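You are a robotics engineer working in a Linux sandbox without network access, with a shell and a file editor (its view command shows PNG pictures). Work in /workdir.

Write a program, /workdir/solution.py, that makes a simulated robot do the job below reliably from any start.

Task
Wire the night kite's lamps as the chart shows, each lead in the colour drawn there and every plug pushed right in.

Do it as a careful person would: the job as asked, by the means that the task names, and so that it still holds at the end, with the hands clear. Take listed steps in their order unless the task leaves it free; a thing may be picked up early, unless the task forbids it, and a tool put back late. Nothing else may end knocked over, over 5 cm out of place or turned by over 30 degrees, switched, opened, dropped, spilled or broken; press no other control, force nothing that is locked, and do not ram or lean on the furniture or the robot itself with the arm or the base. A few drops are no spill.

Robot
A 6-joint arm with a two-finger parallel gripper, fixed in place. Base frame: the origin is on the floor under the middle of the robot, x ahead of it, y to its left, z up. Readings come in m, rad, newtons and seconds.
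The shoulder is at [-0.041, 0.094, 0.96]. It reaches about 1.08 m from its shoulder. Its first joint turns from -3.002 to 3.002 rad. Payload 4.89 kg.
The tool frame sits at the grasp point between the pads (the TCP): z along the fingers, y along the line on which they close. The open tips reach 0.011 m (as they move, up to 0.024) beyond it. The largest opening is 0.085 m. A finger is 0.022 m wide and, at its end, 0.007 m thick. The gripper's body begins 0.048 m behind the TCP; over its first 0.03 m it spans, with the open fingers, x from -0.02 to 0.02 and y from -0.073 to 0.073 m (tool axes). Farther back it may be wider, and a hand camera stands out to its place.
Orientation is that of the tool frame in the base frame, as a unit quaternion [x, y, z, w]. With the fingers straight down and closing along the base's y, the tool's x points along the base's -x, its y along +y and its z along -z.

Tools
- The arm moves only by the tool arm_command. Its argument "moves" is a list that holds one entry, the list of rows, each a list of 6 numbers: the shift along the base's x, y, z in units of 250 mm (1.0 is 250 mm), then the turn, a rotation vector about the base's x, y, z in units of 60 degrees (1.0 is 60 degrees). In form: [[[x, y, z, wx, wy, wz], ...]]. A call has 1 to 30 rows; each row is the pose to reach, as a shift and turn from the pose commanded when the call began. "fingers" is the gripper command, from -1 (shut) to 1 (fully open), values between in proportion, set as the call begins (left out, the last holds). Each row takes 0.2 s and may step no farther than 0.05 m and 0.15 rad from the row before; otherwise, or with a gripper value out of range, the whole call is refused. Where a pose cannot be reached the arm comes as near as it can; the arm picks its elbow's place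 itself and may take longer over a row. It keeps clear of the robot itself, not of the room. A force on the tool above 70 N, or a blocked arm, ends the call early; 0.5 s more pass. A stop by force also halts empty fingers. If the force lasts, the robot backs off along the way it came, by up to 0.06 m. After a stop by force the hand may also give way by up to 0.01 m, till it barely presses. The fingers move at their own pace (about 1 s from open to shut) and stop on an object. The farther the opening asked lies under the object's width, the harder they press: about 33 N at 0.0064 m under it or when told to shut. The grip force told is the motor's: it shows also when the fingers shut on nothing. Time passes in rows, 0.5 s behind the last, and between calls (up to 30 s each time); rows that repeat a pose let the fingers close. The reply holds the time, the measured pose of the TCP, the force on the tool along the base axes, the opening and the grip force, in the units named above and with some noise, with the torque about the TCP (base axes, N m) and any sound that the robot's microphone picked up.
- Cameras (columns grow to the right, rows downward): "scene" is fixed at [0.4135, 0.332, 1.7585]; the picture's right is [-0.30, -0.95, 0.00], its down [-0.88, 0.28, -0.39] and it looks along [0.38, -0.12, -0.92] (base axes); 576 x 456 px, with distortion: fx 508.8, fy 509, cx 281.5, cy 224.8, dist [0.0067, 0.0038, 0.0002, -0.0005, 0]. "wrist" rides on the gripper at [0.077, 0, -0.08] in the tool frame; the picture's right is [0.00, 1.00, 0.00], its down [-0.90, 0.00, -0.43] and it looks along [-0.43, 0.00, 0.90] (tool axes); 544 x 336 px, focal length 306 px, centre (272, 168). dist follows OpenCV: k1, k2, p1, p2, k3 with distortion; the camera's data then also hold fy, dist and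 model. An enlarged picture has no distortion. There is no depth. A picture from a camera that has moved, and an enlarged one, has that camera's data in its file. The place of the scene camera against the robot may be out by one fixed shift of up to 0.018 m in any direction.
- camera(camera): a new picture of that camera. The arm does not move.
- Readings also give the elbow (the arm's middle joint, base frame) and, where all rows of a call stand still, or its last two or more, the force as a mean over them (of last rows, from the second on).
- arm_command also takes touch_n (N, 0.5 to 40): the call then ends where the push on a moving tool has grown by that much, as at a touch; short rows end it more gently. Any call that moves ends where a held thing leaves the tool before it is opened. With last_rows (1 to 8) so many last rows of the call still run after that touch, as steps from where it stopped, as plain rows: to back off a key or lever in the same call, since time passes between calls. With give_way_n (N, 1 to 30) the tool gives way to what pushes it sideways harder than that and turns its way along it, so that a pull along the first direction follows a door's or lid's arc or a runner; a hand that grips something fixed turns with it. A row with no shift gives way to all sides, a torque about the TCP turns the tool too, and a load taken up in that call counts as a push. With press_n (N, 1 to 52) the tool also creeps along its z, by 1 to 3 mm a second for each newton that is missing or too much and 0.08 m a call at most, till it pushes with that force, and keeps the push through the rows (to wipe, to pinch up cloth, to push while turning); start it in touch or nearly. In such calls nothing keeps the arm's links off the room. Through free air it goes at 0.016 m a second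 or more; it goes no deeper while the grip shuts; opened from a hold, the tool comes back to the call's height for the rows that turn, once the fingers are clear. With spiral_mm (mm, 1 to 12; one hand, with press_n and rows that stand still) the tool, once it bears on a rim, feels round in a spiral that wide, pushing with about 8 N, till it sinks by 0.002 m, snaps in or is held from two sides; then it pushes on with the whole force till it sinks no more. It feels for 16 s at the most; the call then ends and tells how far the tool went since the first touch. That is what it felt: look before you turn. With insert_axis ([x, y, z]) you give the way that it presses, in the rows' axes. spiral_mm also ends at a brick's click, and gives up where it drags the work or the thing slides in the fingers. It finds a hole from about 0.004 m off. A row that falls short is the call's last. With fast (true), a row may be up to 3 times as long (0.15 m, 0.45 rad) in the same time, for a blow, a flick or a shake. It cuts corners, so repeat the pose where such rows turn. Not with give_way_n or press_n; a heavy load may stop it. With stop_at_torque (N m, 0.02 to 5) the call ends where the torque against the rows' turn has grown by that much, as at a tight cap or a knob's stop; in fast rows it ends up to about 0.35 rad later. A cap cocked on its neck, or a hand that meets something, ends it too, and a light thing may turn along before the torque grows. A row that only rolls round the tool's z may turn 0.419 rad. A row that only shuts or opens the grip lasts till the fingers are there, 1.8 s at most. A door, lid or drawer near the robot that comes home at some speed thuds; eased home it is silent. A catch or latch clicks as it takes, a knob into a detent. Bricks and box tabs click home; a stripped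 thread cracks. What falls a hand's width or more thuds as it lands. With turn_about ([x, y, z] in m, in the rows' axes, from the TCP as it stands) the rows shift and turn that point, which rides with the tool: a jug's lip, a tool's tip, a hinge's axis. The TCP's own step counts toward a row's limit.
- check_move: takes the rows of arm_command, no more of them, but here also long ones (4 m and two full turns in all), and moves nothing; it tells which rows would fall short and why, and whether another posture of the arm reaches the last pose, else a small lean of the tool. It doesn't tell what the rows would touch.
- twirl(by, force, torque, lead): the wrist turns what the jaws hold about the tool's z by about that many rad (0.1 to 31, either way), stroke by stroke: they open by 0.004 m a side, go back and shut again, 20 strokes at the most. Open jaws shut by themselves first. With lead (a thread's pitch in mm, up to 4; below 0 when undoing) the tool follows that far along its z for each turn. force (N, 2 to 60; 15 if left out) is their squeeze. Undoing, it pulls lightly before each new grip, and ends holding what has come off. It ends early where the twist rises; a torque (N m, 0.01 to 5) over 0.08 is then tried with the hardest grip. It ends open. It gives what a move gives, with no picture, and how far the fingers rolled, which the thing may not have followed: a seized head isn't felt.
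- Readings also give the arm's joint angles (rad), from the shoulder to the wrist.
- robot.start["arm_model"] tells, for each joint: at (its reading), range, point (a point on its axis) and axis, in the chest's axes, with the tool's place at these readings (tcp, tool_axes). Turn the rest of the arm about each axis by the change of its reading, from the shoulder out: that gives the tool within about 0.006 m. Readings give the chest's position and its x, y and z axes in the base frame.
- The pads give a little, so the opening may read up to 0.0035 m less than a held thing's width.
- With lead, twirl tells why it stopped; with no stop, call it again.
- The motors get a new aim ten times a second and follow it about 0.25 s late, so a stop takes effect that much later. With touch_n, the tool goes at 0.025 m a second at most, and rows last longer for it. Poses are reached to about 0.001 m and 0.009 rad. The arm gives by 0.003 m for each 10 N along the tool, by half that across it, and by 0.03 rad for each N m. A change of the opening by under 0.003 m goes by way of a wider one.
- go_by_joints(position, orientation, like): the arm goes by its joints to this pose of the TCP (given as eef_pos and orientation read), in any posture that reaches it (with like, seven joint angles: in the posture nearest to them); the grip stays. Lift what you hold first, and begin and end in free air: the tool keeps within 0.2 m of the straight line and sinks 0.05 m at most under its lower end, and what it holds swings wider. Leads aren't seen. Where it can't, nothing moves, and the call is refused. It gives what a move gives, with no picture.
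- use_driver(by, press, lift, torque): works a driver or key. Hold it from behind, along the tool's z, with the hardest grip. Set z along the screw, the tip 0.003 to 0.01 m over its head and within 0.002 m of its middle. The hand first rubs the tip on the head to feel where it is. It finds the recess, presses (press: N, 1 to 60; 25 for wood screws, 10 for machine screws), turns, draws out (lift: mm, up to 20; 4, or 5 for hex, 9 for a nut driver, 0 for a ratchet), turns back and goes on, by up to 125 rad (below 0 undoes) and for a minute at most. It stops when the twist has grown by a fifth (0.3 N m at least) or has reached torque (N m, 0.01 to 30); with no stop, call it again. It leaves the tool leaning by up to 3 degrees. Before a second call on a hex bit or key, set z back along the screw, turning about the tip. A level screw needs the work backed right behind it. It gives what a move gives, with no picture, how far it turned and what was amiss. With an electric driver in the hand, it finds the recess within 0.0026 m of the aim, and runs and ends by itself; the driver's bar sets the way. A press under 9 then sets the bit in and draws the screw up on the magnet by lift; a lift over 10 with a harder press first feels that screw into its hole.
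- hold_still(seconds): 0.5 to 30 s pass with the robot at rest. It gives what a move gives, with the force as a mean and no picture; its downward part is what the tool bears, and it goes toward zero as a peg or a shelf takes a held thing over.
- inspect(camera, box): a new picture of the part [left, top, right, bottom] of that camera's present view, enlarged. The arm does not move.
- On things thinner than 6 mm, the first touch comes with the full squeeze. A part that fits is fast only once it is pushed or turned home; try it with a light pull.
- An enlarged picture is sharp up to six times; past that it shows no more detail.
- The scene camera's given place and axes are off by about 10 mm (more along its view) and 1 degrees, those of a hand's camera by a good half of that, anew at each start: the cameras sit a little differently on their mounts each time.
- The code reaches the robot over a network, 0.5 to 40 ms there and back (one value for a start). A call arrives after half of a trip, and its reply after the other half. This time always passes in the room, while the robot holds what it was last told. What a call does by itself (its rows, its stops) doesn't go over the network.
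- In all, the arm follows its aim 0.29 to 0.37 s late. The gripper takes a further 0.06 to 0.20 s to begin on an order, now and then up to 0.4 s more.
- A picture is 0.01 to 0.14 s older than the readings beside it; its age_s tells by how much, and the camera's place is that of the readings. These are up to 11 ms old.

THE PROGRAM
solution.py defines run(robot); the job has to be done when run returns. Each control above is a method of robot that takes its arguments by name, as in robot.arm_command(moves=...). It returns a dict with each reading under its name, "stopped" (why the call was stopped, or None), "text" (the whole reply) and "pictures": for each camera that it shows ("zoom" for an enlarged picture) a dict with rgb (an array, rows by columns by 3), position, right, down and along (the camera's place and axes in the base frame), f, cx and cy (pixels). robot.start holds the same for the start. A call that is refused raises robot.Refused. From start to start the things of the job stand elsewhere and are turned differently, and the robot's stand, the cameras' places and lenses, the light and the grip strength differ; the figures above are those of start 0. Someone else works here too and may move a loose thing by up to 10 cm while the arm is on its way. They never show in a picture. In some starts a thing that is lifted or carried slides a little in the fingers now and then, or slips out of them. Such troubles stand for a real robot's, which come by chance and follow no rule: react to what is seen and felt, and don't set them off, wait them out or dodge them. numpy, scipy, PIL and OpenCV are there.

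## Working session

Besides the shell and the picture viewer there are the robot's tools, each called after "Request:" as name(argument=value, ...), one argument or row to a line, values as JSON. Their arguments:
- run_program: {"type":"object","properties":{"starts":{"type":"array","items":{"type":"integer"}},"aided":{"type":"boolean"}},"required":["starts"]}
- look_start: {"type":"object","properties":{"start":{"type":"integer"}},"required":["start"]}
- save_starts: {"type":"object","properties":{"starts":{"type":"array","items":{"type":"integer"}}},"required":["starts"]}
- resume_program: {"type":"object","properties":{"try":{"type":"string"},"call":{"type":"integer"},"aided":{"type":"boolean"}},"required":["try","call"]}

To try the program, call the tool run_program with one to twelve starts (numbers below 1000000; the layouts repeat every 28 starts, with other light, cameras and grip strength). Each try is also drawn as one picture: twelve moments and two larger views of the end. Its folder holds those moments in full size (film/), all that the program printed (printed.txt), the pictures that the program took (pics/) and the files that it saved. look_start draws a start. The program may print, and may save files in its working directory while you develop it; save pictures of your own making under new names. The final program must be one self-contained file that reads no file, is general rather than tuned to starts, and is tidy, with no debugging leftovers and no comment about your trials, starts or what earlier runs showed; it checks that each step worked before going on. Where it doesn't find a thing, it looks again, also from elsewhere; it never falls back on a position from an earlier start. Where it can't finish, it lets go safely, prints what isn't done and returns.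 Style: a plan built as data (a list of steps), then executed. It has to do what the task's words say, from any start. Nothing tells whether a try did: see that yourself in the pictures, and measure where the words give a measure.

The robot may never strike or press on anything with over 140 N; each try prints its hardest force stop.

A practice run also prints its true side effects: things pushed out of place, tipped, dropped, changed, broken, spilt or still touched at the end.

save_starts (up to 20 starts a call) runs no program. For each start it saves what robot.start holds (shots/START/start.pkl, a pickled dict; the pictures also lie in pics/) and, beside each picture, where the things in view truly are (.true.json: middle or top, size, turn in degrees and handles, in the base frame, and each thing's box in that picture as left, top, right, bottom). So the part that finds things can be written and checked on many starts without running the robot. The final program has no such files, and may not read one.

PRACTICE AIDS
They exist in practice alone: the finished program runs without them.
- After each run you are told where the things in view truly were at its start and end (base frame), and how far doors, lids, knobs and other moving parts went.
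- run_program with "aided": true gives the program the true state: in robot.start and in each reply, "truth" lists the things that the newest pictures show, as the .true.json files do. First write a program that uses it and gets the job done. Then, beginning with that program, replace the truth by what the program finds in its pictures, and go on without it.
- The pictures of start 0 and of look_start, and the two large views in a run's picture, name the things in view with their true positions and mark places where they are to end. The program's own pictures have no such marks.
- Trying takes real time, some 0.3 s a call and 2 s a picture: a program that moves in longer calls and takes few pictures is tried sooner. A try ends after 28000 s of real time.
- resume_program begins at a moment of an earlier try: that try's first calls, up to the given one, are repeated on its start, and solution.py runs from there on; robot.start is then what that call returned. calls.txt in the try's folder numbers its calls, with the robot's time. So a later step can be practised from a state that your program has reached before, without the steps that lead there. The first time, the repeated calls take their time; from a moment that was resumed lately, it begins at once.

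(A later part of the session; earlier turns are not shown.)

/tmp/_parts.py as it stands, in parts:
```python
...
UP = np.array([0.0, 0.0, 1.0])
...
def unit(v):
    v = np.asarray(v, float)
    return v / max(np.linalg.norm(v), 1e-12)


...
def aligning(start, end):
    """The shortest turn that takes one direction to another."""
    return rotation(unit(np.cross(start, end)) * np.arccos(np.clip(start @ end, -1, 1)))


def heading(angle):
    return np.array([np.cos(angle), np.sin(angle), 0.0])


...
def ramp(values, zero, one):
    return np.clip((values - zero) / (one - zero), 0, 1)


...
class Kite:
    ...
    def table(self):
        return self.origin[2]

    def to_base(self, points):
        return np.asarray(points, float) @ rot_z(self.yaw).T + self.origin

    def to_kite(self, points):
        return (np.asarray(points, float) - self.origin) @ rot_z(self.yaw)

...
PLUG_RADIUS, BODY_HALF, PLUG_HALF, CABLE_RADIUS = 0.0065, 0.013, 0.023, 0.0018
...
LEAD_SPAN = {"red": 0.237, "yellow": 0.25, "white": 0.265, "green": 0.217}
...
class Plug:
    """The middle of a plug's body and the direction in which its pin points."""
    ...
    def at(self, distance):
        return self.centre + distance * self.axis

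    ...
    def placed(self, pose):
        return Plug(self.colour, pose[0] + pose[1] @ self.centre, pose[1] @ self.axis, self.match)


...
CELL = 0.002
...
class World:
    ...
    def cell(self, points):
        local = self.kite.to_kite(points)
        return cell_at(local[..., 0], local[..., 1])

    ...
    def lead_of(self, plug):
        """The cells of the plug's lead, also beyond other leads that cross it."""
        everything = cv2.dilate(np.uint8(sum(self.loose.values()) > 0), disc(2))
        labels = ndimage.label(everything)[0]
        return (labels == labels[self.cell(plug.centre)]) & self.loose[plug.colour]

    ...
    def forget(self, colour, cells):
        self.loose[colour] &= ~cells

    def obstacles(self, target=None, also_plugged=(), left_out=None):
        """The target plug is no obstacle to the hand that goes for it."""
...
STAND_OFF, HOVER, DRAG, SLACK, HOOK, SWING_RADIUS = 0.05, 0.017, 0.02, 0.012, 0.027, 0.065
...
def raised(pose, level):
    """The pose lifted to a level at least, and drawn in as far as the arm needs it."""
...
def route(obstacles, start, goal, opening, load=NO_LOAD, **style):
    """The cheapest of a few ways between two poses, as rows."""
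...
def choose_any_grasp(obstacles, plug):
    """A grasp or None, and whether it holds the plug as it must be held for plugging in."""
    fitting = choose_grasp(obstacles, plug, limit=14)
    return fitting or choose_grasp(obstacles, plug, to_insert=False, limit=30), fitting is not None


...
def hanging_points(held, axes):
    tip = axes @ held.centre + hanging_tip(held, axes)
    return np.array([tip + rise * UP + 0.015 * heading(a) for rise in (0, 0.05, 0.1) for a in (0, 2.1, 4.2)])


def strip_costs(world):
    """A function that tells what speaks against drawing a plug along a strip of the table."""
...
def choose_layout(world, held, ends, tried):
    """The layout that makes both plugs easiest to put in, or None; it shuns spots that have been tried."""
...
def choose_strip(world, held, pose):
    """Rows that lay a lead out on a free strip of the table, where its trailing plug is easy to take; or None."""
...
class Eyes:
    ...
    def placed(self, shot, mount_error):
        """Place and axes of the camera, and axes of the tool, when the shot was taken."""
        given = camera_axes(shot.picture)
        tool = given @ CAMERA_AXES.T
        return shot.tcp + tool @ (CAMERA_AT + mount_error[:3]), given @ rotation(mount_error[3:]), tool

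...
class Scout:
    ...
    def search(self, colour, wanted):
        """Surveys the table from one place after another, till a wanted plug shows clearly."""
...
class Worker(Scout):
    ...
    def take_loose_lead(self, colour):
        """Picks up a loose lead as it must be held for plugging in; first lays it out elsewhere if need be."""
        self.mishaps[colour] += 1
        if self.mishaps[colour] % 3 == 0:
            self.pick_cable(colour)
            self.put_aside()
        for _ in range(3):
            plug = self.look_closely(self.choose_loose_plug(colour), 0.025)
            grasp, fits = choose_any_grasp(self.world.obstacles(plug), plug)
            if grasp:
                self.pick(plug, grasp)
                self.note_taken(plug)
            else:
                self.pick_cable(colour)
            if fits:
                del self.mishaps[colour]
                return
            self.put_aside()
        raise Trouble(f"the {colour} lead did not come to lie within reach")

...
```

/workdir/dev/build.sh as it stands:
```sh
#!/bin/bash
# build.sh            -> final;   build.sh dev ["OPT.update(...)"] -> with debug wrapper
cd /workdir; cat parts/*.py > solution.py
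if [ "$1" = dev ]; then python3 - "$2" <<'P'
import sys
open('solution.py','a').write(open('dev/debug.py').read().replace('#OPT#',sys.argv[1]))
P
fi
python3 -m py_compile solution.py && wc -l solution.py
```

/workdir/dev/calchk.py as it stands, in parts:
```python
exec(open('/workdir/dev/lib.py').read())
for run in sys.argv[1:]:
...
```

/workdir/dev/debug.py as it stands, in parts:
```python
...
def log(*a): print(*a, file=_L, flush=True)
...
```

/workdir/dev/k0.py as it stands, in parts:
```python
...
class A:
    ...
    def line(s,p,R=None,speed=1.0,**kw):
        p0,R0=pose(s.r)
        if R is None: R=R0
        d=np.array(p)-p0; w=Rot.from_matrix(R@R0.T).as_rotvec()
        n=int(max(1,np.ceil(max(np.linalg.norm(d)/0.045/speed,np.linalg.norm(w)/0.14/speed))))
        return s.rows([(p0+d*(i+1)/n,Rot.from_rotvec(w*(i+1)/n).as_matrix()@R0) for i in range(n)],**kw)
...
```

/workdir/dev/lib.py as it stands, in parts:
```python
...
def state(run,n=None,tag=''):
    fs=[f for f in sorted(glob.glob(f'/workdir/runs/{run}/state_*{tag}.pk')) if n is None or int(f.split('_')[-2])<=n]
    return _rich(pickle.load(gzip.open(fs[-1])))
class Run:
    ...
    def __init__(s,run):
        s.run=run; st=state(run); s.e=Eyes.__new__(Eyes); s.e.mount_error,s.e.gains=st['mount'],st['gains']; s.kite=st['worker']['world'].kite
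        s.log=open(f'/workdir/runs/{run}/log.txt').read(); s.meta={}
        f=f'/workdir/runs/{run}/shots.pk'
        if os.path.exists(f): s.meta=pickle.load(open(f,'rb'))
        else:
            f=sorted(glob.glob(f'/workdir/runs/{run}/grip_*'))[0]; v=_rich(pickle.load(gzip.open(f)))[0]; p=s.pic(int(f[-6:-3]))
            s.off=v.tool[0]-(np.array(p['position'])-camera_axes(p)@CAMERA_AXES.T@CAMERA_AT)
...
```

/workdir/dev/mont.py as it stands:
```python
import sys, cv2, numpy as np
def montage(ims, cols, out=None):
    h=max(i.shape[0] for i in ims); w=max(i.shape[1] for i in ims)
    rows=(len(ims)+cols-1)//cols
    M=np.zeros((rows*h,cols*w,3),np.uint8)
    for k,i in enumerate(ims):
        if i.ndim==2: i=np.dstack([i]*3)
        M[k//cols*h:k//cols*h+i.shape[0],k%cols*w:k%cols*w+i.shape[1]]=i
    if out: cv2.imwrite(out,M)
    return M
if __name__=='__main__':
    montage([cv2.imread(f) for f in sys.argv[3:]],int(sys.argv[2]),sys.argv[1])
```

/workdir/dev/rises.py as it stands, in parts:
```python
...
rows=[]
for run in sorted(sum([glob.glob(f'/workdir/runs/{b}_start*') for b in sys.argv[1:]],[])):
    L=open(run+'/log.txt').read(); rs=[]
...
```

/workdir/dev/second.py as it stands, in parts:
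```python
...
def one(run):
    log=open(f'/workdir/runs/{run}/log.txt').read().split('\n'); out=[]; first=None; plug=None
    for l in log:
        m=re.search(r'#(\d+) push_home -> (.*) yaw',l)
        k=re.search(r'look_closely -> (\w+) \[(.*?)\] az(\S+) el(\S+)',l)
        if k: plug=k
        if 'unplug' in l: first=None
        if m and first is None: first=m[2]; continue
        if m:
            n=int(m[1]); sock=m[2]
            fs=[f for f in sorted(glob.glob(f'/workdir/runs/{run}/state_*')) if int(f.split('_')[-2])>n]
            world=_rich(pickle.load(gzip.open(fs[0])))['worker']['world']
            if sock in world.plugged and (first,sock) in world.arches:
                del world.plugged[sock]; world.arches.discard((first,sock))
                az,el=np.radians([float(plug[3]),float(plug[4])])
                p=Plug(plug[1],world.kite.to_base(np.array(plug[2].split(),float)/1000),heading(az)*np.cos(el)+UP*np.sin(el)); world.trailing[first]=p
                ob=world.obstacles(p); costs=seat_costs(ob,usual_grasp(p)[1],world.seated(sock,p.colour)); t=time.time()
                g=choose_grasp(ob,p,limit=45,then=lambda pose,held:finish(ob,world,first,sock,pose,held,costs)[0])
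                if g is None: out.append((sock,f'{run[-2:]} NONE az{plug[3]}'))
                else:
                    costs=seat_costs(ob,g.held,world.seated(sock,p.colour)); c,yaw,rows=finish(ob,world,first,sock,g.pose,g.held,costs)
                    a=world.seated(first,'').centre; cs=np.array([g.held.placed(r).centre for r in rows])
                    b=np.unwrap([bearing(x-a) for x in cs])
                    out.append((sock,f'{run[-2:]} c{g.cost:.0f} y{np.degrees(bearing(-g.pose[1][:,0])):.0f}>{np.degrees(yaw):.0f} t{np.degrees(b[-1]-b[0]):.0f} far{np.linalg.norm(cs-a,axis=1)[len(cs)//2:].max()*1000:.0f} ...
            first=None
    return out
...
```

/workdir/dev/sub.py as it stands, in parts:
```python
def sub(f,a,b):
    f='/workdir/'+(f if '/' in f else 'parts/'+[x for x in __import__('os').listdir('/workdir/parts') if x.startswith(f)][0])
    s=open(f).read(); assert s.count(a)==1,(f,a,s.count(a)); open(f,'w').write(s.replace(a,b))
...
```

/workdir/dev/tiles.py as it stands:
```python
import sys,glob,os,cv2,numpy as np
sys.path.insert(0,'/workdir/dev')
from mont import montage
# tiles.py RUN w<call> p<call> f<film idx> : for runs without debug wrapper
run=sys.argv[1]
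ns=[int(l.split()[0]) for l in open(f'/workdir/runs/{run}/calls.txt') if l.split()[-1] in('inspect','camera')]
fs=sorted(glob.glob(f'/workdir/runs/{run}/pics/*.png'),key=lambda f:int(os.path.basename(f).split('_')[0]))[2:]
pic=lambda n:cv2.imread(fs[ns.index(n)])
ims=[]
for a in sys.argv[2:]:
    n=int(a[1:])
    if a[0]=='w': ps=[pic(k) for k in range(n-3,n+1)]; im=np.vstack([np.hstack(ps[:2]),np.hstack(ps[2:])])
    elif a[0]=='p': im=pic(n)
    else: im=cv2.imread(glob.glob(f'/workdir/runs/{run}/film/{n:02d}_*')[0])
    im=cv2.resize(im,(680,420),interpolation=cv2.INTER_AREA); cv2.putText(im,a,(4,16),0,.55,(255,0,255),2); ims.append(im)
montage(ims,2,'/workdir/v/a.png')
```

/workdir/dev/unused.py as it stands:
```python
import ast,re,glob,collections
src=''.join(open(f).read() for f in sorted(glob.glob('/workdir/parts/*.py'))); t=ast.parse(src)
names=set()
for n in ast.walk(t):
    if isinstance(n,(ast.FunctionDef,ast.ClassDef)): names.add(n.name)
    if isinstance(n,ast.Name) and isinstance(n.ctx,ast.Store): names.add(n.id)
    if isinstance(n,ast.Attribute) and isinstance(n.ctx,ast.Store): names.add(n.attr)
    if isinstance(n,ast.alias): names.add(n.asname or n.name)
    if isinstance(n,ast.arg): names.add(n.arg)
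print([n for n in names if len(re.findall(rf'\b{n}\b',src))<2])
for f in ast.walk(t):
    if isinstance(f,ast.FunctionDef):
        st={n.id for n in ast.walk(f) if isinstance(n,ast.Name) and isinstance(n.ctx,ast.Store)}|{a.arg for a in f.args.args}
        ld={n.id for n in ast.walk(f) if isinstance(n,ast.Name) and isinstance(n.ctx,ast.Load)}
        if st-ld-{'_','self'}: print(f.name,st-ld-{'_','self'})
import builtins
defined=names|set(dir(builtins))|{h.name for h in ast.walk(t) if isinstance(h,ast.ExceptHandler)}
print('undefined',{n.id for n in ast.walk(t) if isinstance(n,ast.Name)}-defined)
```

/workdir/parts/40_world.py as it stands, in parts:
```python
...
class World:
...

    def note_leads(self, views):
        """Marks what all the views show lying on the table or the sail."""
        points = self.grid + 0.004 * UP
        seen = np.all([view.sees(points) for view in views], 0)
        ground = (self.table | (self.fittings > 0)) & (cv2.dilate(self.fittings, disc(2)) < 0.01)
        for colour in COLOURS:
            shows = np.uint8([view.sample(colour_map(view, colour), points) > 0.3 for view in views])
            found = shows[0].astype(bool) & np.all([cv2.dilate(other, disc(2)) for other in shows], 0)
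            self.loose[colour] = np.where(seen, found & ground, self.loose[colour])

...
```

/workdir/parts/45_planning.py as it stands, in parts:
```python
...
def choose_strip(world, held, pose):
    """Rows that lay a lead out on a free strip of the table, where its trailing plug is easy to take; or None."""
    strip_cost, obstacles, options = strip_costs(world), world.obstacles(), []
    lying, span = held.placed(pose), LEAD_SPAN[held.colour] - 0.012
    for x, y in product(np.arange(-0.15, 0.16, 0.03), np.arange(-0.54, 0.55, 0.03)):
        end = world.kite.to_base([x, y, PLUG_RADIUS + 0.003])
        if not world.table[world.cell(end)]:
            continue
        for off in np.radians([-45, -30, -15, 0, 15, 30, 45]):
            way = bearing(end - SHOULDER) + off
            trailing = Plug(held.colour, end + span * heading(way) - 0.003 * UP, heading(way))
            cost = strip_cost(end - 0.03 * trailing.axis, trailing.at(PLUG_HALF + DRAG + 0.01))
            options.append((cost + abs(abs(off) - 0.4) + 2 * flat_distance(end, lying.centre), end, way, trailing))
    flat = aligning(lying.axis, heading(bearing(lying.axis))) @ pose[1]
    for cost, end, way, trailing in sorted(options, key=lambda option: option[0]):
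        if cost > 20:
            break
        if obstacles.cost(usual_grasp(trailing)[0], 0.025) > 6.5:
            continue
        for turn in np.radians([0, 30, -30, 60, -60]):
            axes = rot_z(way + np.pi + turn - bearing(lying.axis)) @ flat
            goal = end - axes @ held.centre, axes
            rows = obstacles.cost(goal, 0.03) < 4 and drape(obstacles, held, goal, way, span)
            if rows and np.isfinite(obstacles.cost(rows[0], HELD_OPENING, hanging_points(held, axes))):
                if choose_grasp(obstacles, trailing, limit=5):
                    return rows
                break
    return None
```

View /workdir/v/a.png

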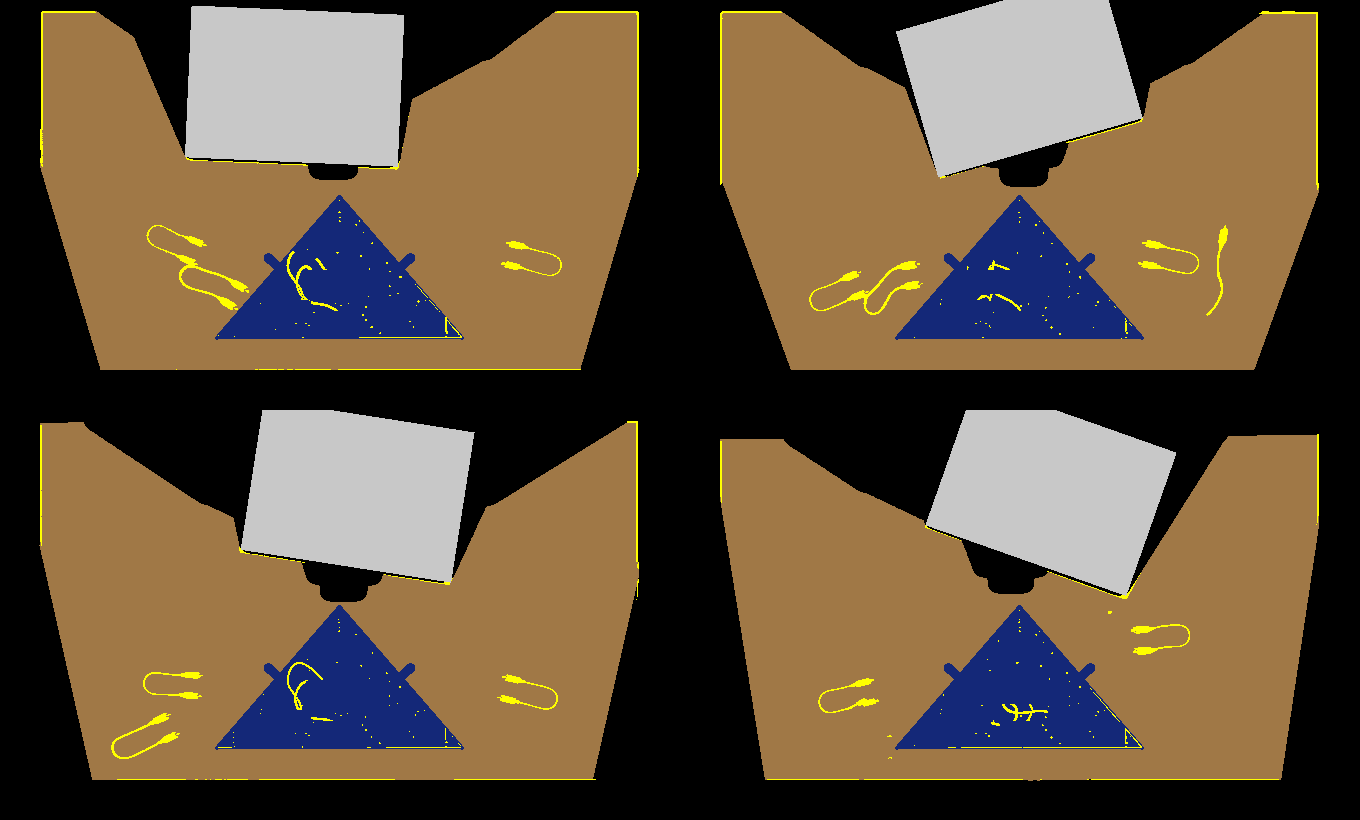

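```bash
cd /workdir; cat dev/sub.py; cat > dev/strips.py <<'EOF'
exec(open('/workdir/dev/lib.py').read())
from multiprocessing import Pool
def cases():
    for run in sorted(sum([glob.glob(f'/workdir/runs/{b}_start*') for b in sys.argv[1:]],[])):
        L=open(run+'/log.txt').read().split('\n'); plug=None; seen=set()
        for l in L:
            k=re.search(r'look_closely -> (\w+) \[(.*?)\] az(\S+) el(\S+)',l)
            if k: plug=k.groups()
            if l.startswith('#') and ' wire ' in l: fresh=True
            if l.startswith('#') and 'put_aside' in l and fresh:
                fresh=False; yield os.path.basename(run),int(l.split()[0][1:]),plug
def one(c):
    run,n,plug=c; w=state(run,n,'wire')['worker']['world']
    if not w.table.any(): return None
    az,el=np.radians([float(plug[2]),float(plug[3])])
    p=Plug(plug[0],w.kite.to_base(np.array(plug[1].split(),float)/1000),heading(az)*np.cos(el)+UP*np.sin(el))
    g,fits=choose_any_grasp(w.obstacles(p),p)
    if g is None: return None
    w.forget(p.colour,w.lead_of(p)); level=w.kite.table+LEAD_SPAN[p.colour]+.08
    pose=raised((g.pose[0],aligning(g.pose[1][:,2],-UP)@g.pose[1]),level); t=time.time()
    rows=choose_strip(w,g.held,pose); t=time.time()-t
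    im=np.zeros(w.table.shape+(3,),np.uint8); im[w.table]=(70,120,160); im[w.fittings>0]=(120,40,20); im[w.chart>0]=(200,200,200); im[sum(w.loose.values())>0]=(0,255,255)
    txt=f'{run[-2:]}{p.colour[0]} NONE'
    if rows:
        end=g.held.placed(rows[-1]).centre; way=unit((g.held.placed(rows[0]).centre-end)*[1,1,0]); far=end+way*LEAD_SPAN[p.colour]
        cv2.line(im,tuple(int(v) for v in w.cell(end)[::-1]),tuple(int(v) for v in w.cell(far)[::-1]),(255,0,255),5); cv2.circle(im,tuple(int(v) for v in w.cell(end)[::-1]),8,(255,255,255),-1)
        e,f=w.kite.to_kite(end)*1000,w.kite.to_kite(far)*1000
        try: route(w.obstacles(),pose,rows[0],.013,hanging_points(g.held,rows[0][1]),pace=.8,smooth=True); r=''
        except Trouble: r=' NOROUTE'
        txt=f'{run[-2:]}{p.colour[0]} edge{min(e[0]+180,f[0]+180,600-abs(e[1]),600-abs(f[1])):.0f} {t:.0f}s{r}'
    cv2.circle(im,tuple(int(v) for v in w.cell(p.centre)[::-1]),8,(0,0,255),-1)
    im=cv2.resize(im[::-1,::-1].copy(),(226,136),interpolation=cv2.INTER_AREA); cv2.putText(im,txt,(2,12),0,.4,(0,255,0),1)
    return txt,im
res=[r for r in Pool(4).map(one,list(cases())) if r]
print(len(res),' | '.join(t for t,_ in res)); montage([im for _,im in res],6,'/workdir/v/a.png')
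EOF
nproc; time python dev/strips.py 022 026 028
```

```text
def sub(f,a,b):
    f='/workdir/'+(f if '/' in f else 'parts/'+[x for x in __import__('os').listdir('/workdir/parts') if x.startswith(f)][0])
    s=open(f).read(); assert s.count(a)==1,(f,a,s.count(a)); open(f,'w').write(s.replace(a,b))
def between(f,a,b,new):
    """replace from the start of a up to (not including) b"""
    f='/workdir/'+(f if '/' in f else 'parts/'+[x for x in __import__('os').listdir('/workdir/parts') if x.startswith(f)][0])
    s=open(f).read(); assert s.count(a)==1,(f,a,s.count(a)); i=s.index(a); j=s.index(b,i) if b else len(s); open(f,'w').write(s[:i]+new+s[j:])
2
50 14w edge150 3s | 15w edge210 3s | 15y edge180 5s | 16w edge300 3s | 18w edge265 4s | 18g edge120 5s | 19w edge210 4s | 19g edge18 4s | 22w edge242 4s | 23w edge241 5s | 24w edge187 5s | 25y edge90 5s | 26w edge90 4s | 27w edge240 4s | 23w edge241 5s | 23g edge210 5s | 39g edge150 5s | 42w edge150 3s | 46w edge265 4s | 46g edge150 4s | 49g edge60 5s | 56w edge270 3s | 56g edge30 3s | 57w edge185 3s | 57g edge30 5s | 58w edge300 3s | 58y edge210 5s | 58g edge189 4s | 59w edge210 3s | 59y edge90 4s | 59g edge28 4s | 61w edge60 4s | 79w edge243 4s | 79g edge120 7s | 84w edge60 6s | 84g edge30 8s | 85w edge167 3s | 85g edge180 7s | 86w edge240 5s | 86y edge210 7s | 86g edge30 4s | 87w edge210 6s | 87y edge150 4s | 87g edge30 8s | 89w edge60 3s | 90w edge109 6s | 91y edge90 7s | 93w edge150 3s | 93g edge2 3s | 95g edge150 3s
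real	2m7.796s
user	3m50.712s
sys	0m5.048s
```

View /workdir/v/a.png

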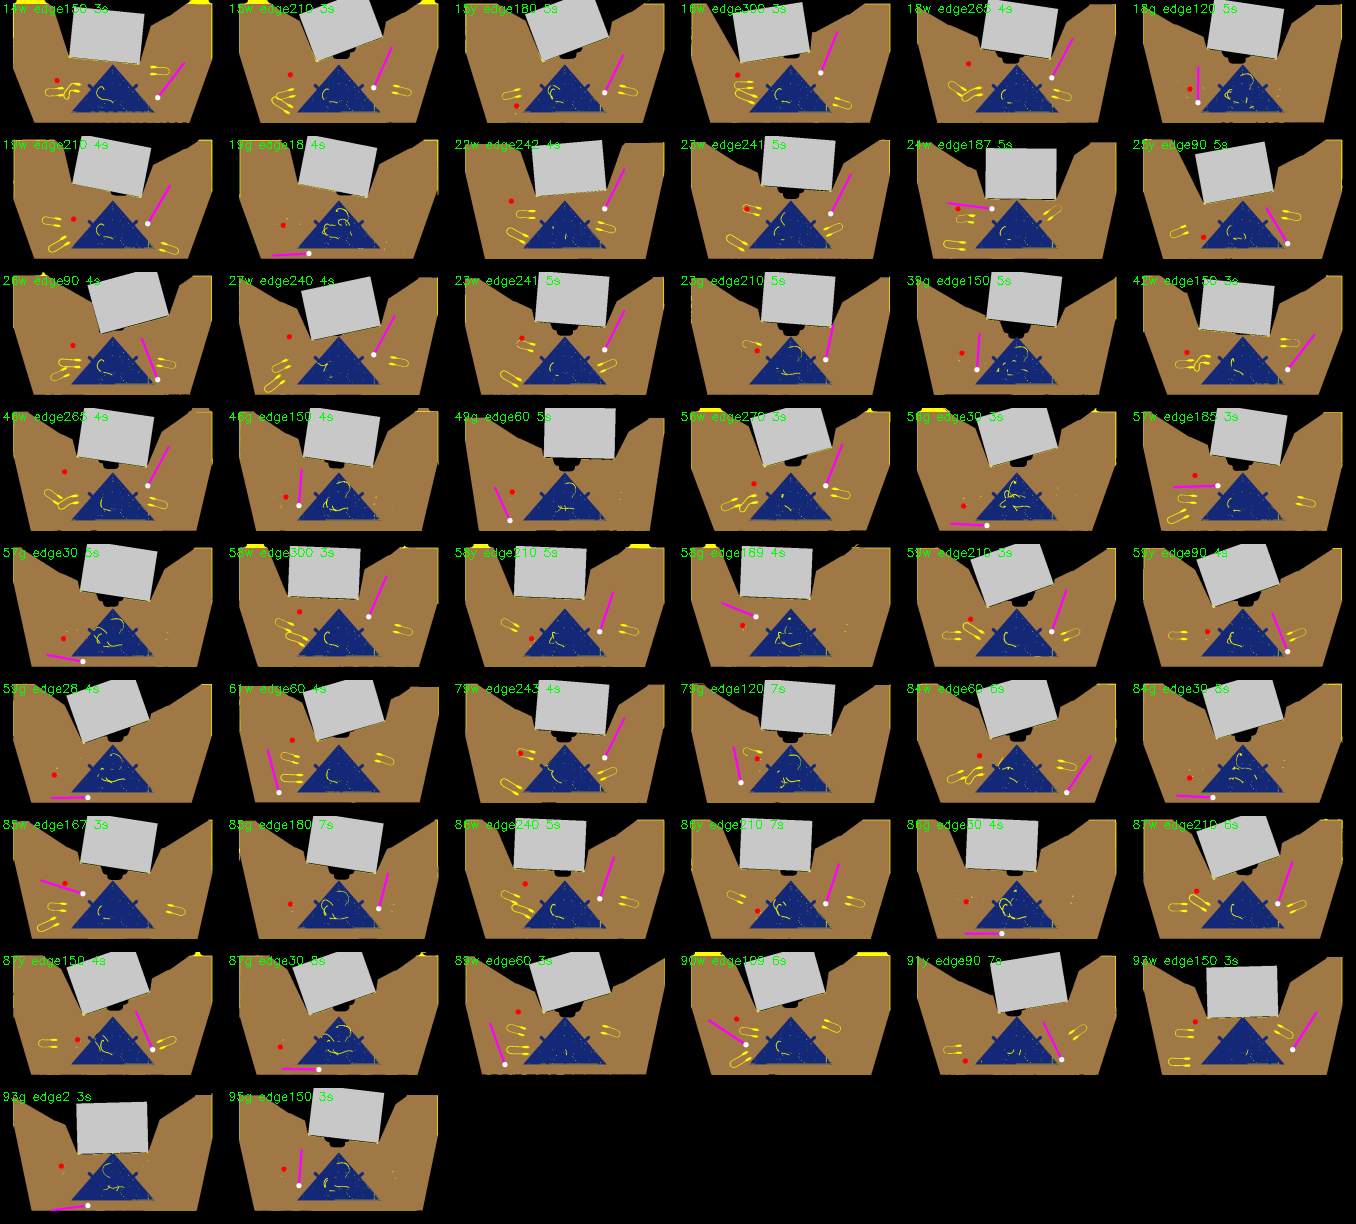

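```bash
cd /workdir; python - <<'EOF'
exec(open('dev/sub.py').read())
sub('40','''    def note_leads(self, views):''','''    def edge_distances(self):
        """How far each cell lies within the table's outline."""
        patches = cv2.findContours(np.uint8(self.table), cv2.RETR_EXTERNAL, cv2.CHAIN_APPROX_SIMPLE)[0]
        outline = cv2.convexHull(max(patches, key=cv2.contourArea))
        top = cv2.fillConvexPoly(np.zeros(self.table.shape, np.uint8), outline, 1)
        return cv2.distanceTransform(top, cv2.DIST_L2, 3) * CELL

    def note_leads(self, views):''')
sub('45','''    """Rows that lay a lead out on a free strip of the table, where its trailing plug is easy to take; or None."""
    strip_cost, obstacles, options = strip_costs(world), world.obstacles(), []
''','''    """Rows that lay a lead out on a free strip of the table, well away from its edges; or None.

    The trailing plug is to lie where it is easy to take.
    """
    strip_cost, to_edge, obstacles, options = strip_costs(world), world.edge_distances(), world.obstacles(), []
''')
sub('45','''            cost = strip_cost(end - 0.03 * trailing.axis, trailing.at(PLUG_HALF + DRAG + 0.01))
''','''            ends = np.array([end - 0.03 * trailing.axis, trailing.at(PLUG_HALF + DRAG + 0.01)])
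            cost = strip_cost(*ends) + 14 * ramp(to_edge[world.cell(ends)].min(), 0.11, 0.02)
''')
EOF
time python dev/strips.py 022 026 028
```

```text
50 14w edge150 8s | 15w edge210 9s | 15y edge180 5s | 16w edge300 8s | 18w edge265 8s | 18g edge270 11s | 19w edge210 4s | 19g edge210 10s | 22w edge242 8s | 23w edge241 9s | 24w edge187 4s | 25y edge150 10s | 26w edge120 9s | 27w edge240 7s | 23w edge241 3s | 23g edge210 9s | 39g edge150 7s | 42w edge150 8s | 46w edge265 4s | 46g edge150 9s | 49g edge210 8s | 56w edge270 9s | 56g edge270 6s | 57w edge215 6s | 57g edge180 6s | 58w edge300 7s | 58y edge210 5s | 58g edge189 5s | 59w edge210 5s | 59y edge210 7s | 59g edge210 8s | 61w edge272 4s | 79w edge243 8s | 79g edge150 7s | 84w edge90 6s | 84g edge270 5s | 85w edge202 3s | 85g edge180 12s | 86w edge240 4s | 86y edge210 5s | 86g edge210 11s | 87w edge210 5s | 87y edge150 4s | 87g edge210 6s | 89w edge271 11s | 90w edge194 4s | 91y edge150 5s | 93w edge150 3s | 93g edge210 4s | 95g edge150 5s
real	3m3.160s
user	5m24.759s
sys	0m6.773s
```

View /workdir/v/a.png

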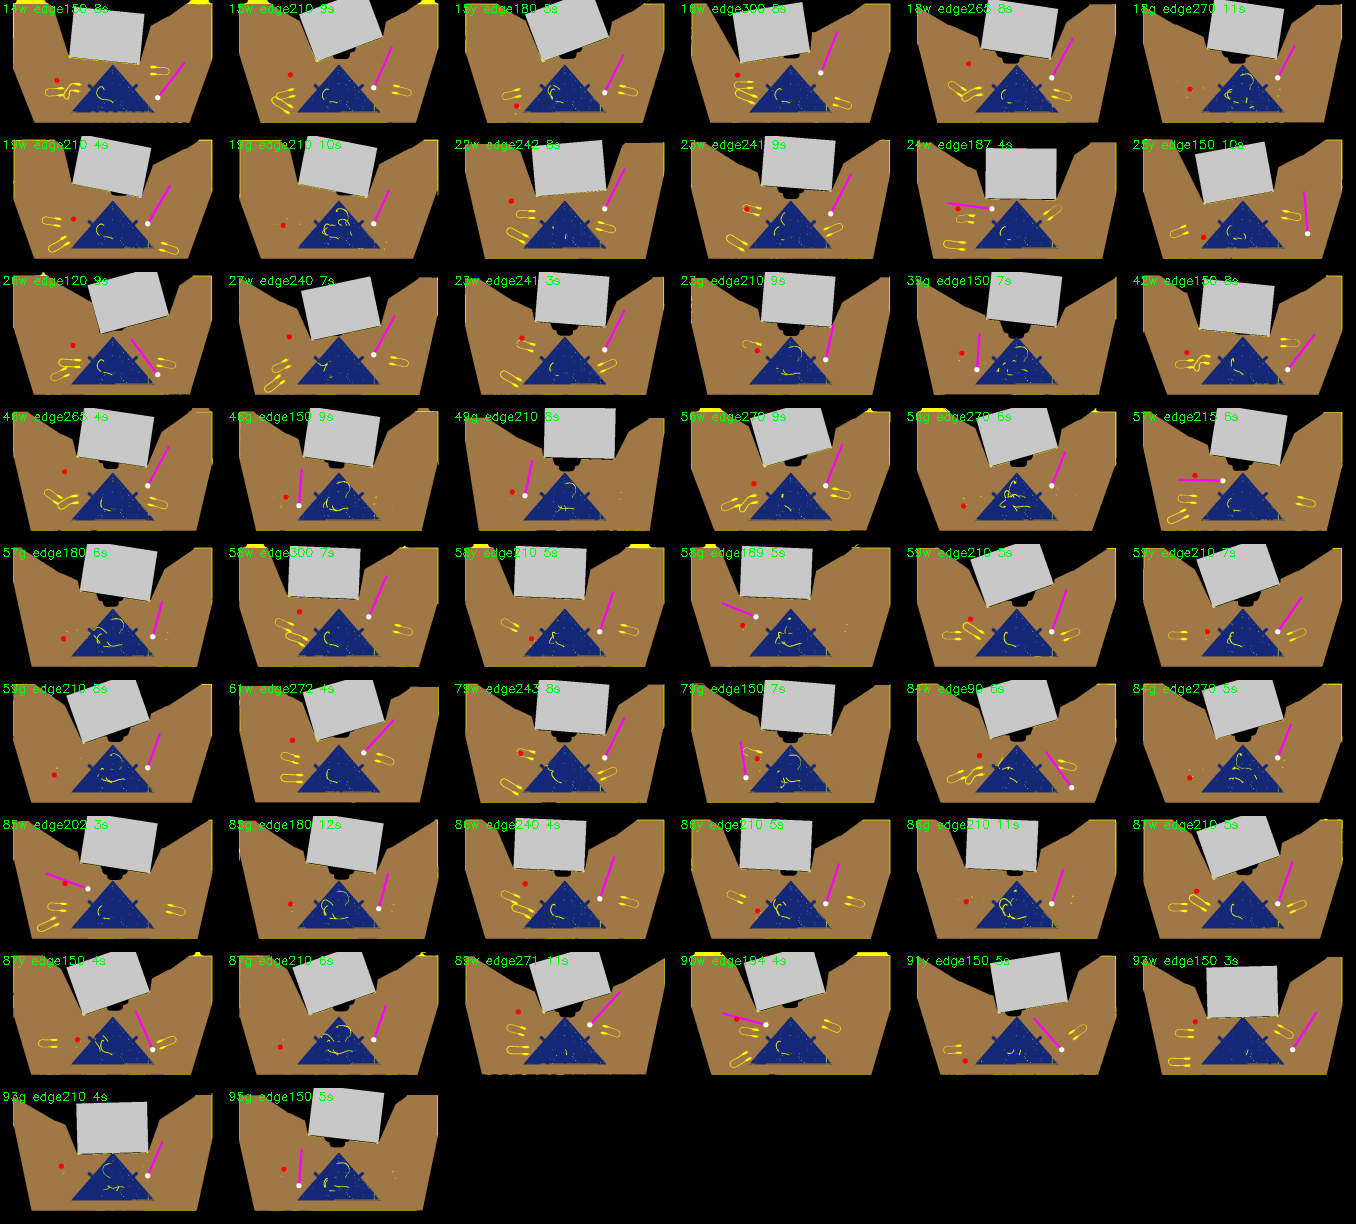

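```bash
cd /workdir; grep -l "slipped" runs/02[0-689]_start*/printed.txt; echo ---; cat runs/02[0-689]_start*/printed.txt | grep Trouble | sed 's/.*: the/the/; s/[0-9.]* mm//; s/red\|white\|yellow\|green/X/' | sort | uniq -c | sort -rn; cat > dev/carry.py <<'EOF'
exec(open('/workdir/dev/lib.py').read())
from multiprocessing import Pool
def cases():
    for run in sorted(sum([glob.glob(f'/workdir/runs/{b}_start*') for b in sys.argv[1:]],[])):
        L=open(run+'/log.txt').read().split('\n'); plug=None
        for l in L:
            k=re.search(r'look_closely -> (\w+) \[(.*?)\] az(\S+) el(\S+)',l)
            if k: plug=k.groups()
            if l.startswith('#') and ' wire ' in l: fresh=True; ends=eval(l[l.index('('):])[1:]
            if ' pick ->' in l and fresh:
                fresh=False; yield os.path.basename(run),int(l.split()[0][1:]),plug,ends
def one(c):
    run,n,plug,ends=c; w=state(run,n,'wire')['worker']['world']
    if not w.table.any():
        w2=state(run,n+60,'wire')['worker']['world']; w.table,w.loose=w2.table,w2.loose
    if any(e in w.plugged for e in ends) or not w.table.any(): return None
    az,el=np.radians([float(plug[2]),float(plug[3])])
    p=Plug(plug[0],w.kite.to_base(np.array(plug[1].split(),float)/1000),heading(az)*np.cos(el)+UP*np.sin(el))
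    g,fits=choose_any_grasp(w.obstacles(p),p)
    if g is None: return None
    w.forget(p.colour,w.lead_of(p)); level=w.kite.table+LEAD_SPAN[p.colour]+.08
    pose=raised((g.pose[0],aligning(g.pose[1][:,2],-UP)@g.pose[1]),level)
    rows=(L:=choose_layout(w,g.held,ends,[])) and L.rows if fits else choose_strip(w,g.held,pose)
    if not rows: return f'{run[-2:]}{p.colour[0]} NONE',0
    try: way=route(w.obstacles(),pose,rows[0],.013,hanging_points(g.held,rows[0][1]),pace=.8,smooth=True)
    except Trouble: return f'{run[-2:]}{p.colour[0]} NOROUTE',0
    e=lambda ps:min(min(q[0]+180,600-abs(q[1])) for q in [w.kite.to_kite(r[0])*1000 for r in ps])
    return f'{run[-2:]}{p.colour[0]}{"" if fits else "*"} lay{e([g.pose]):.0f} hoist{e([pose]):.0f} way{e(way):.0f} drape{e(rows):.0f}',min(e(way),e(rows),e([pose]))
res=[r for r in Pool(2).map(one,list(cases())) if r]
print(len(res),' | '.join(t for t,e in res if e<70))
EOF
time timeout 570 python dev/carry.py 028
```

```text
runs/021_start10/printed.txt
---
     23 the X lead's second plug can't be grasped
     19 the fingers shut to 
      8 the X plug is not as it was seen before
      8 Trouble with the X lead from C to nose IN: no loose yellow plug was found
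      6 there is no free way for the hand
      4 the X plug is not where it was expected
      4 Trouble with the X lead from C to nose IN: no cable lies so that it can be grasped
      4 Trouble with the X lead from A to left IN: Can't get local object 'Worker.find_trailing.<locals>.wanted'
      3 the plug did not go into left IN
      2 the fingers shut to , not 3.6 mm
      2 the fingers met something on their way to a lead
      1 the plug did not go into nose IN
      1 the plug did not go into POWER
      1 the lead slipped in the fingers
      1 the fingers shut to , not 13.0 mm
      1 Trouble with the X lead from C to nose IN: Can't get local object 'Worker.find_trailing.<locals>.wanted'
      1 Trouble with the X lead from B to right IN: Can't get local object 'Worker.find_trailing.<locals>.wanted'
71 84w lay269 hoist129 way60 drape169 | 84g* lay151 hoist70 way41 drape260 | 85y lay72 hoist62 way63 drape266 | 85g* lay208 hoist189 way60 drape180 | 86w* lay330 hoist252 way60 drape234 | 86y* lay166 hoist166 way60 drape210 | 87w lay47 hoist47 way48 drape166 | 88y lay66 hoist66 way59 drape267 | 89w* lay326 hoist307 way60 drape288 | 93w* lay315 hoist244 way60 drape145 | 93y lay51 hoist51 way52 drape265 | 93g* lay268 hoist231 way60 drape210
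real	2m46.349s
user	4m57.260s
sys	0m8.003s
```

```bash
cd /workdir; dev/build.sh; python dev/unused.py; awk 'length>120' solution.py | wc -l; cp solution.py parts_old/final_v2.py; mkdir -p parts_old/v030; cp parts/* parts_old/v030/; md5sum solution.py
```

```text
1885 solution.py
[]
undefined set()
0
fb73d07eee05241051e2915e42a500a5  solution.py
```

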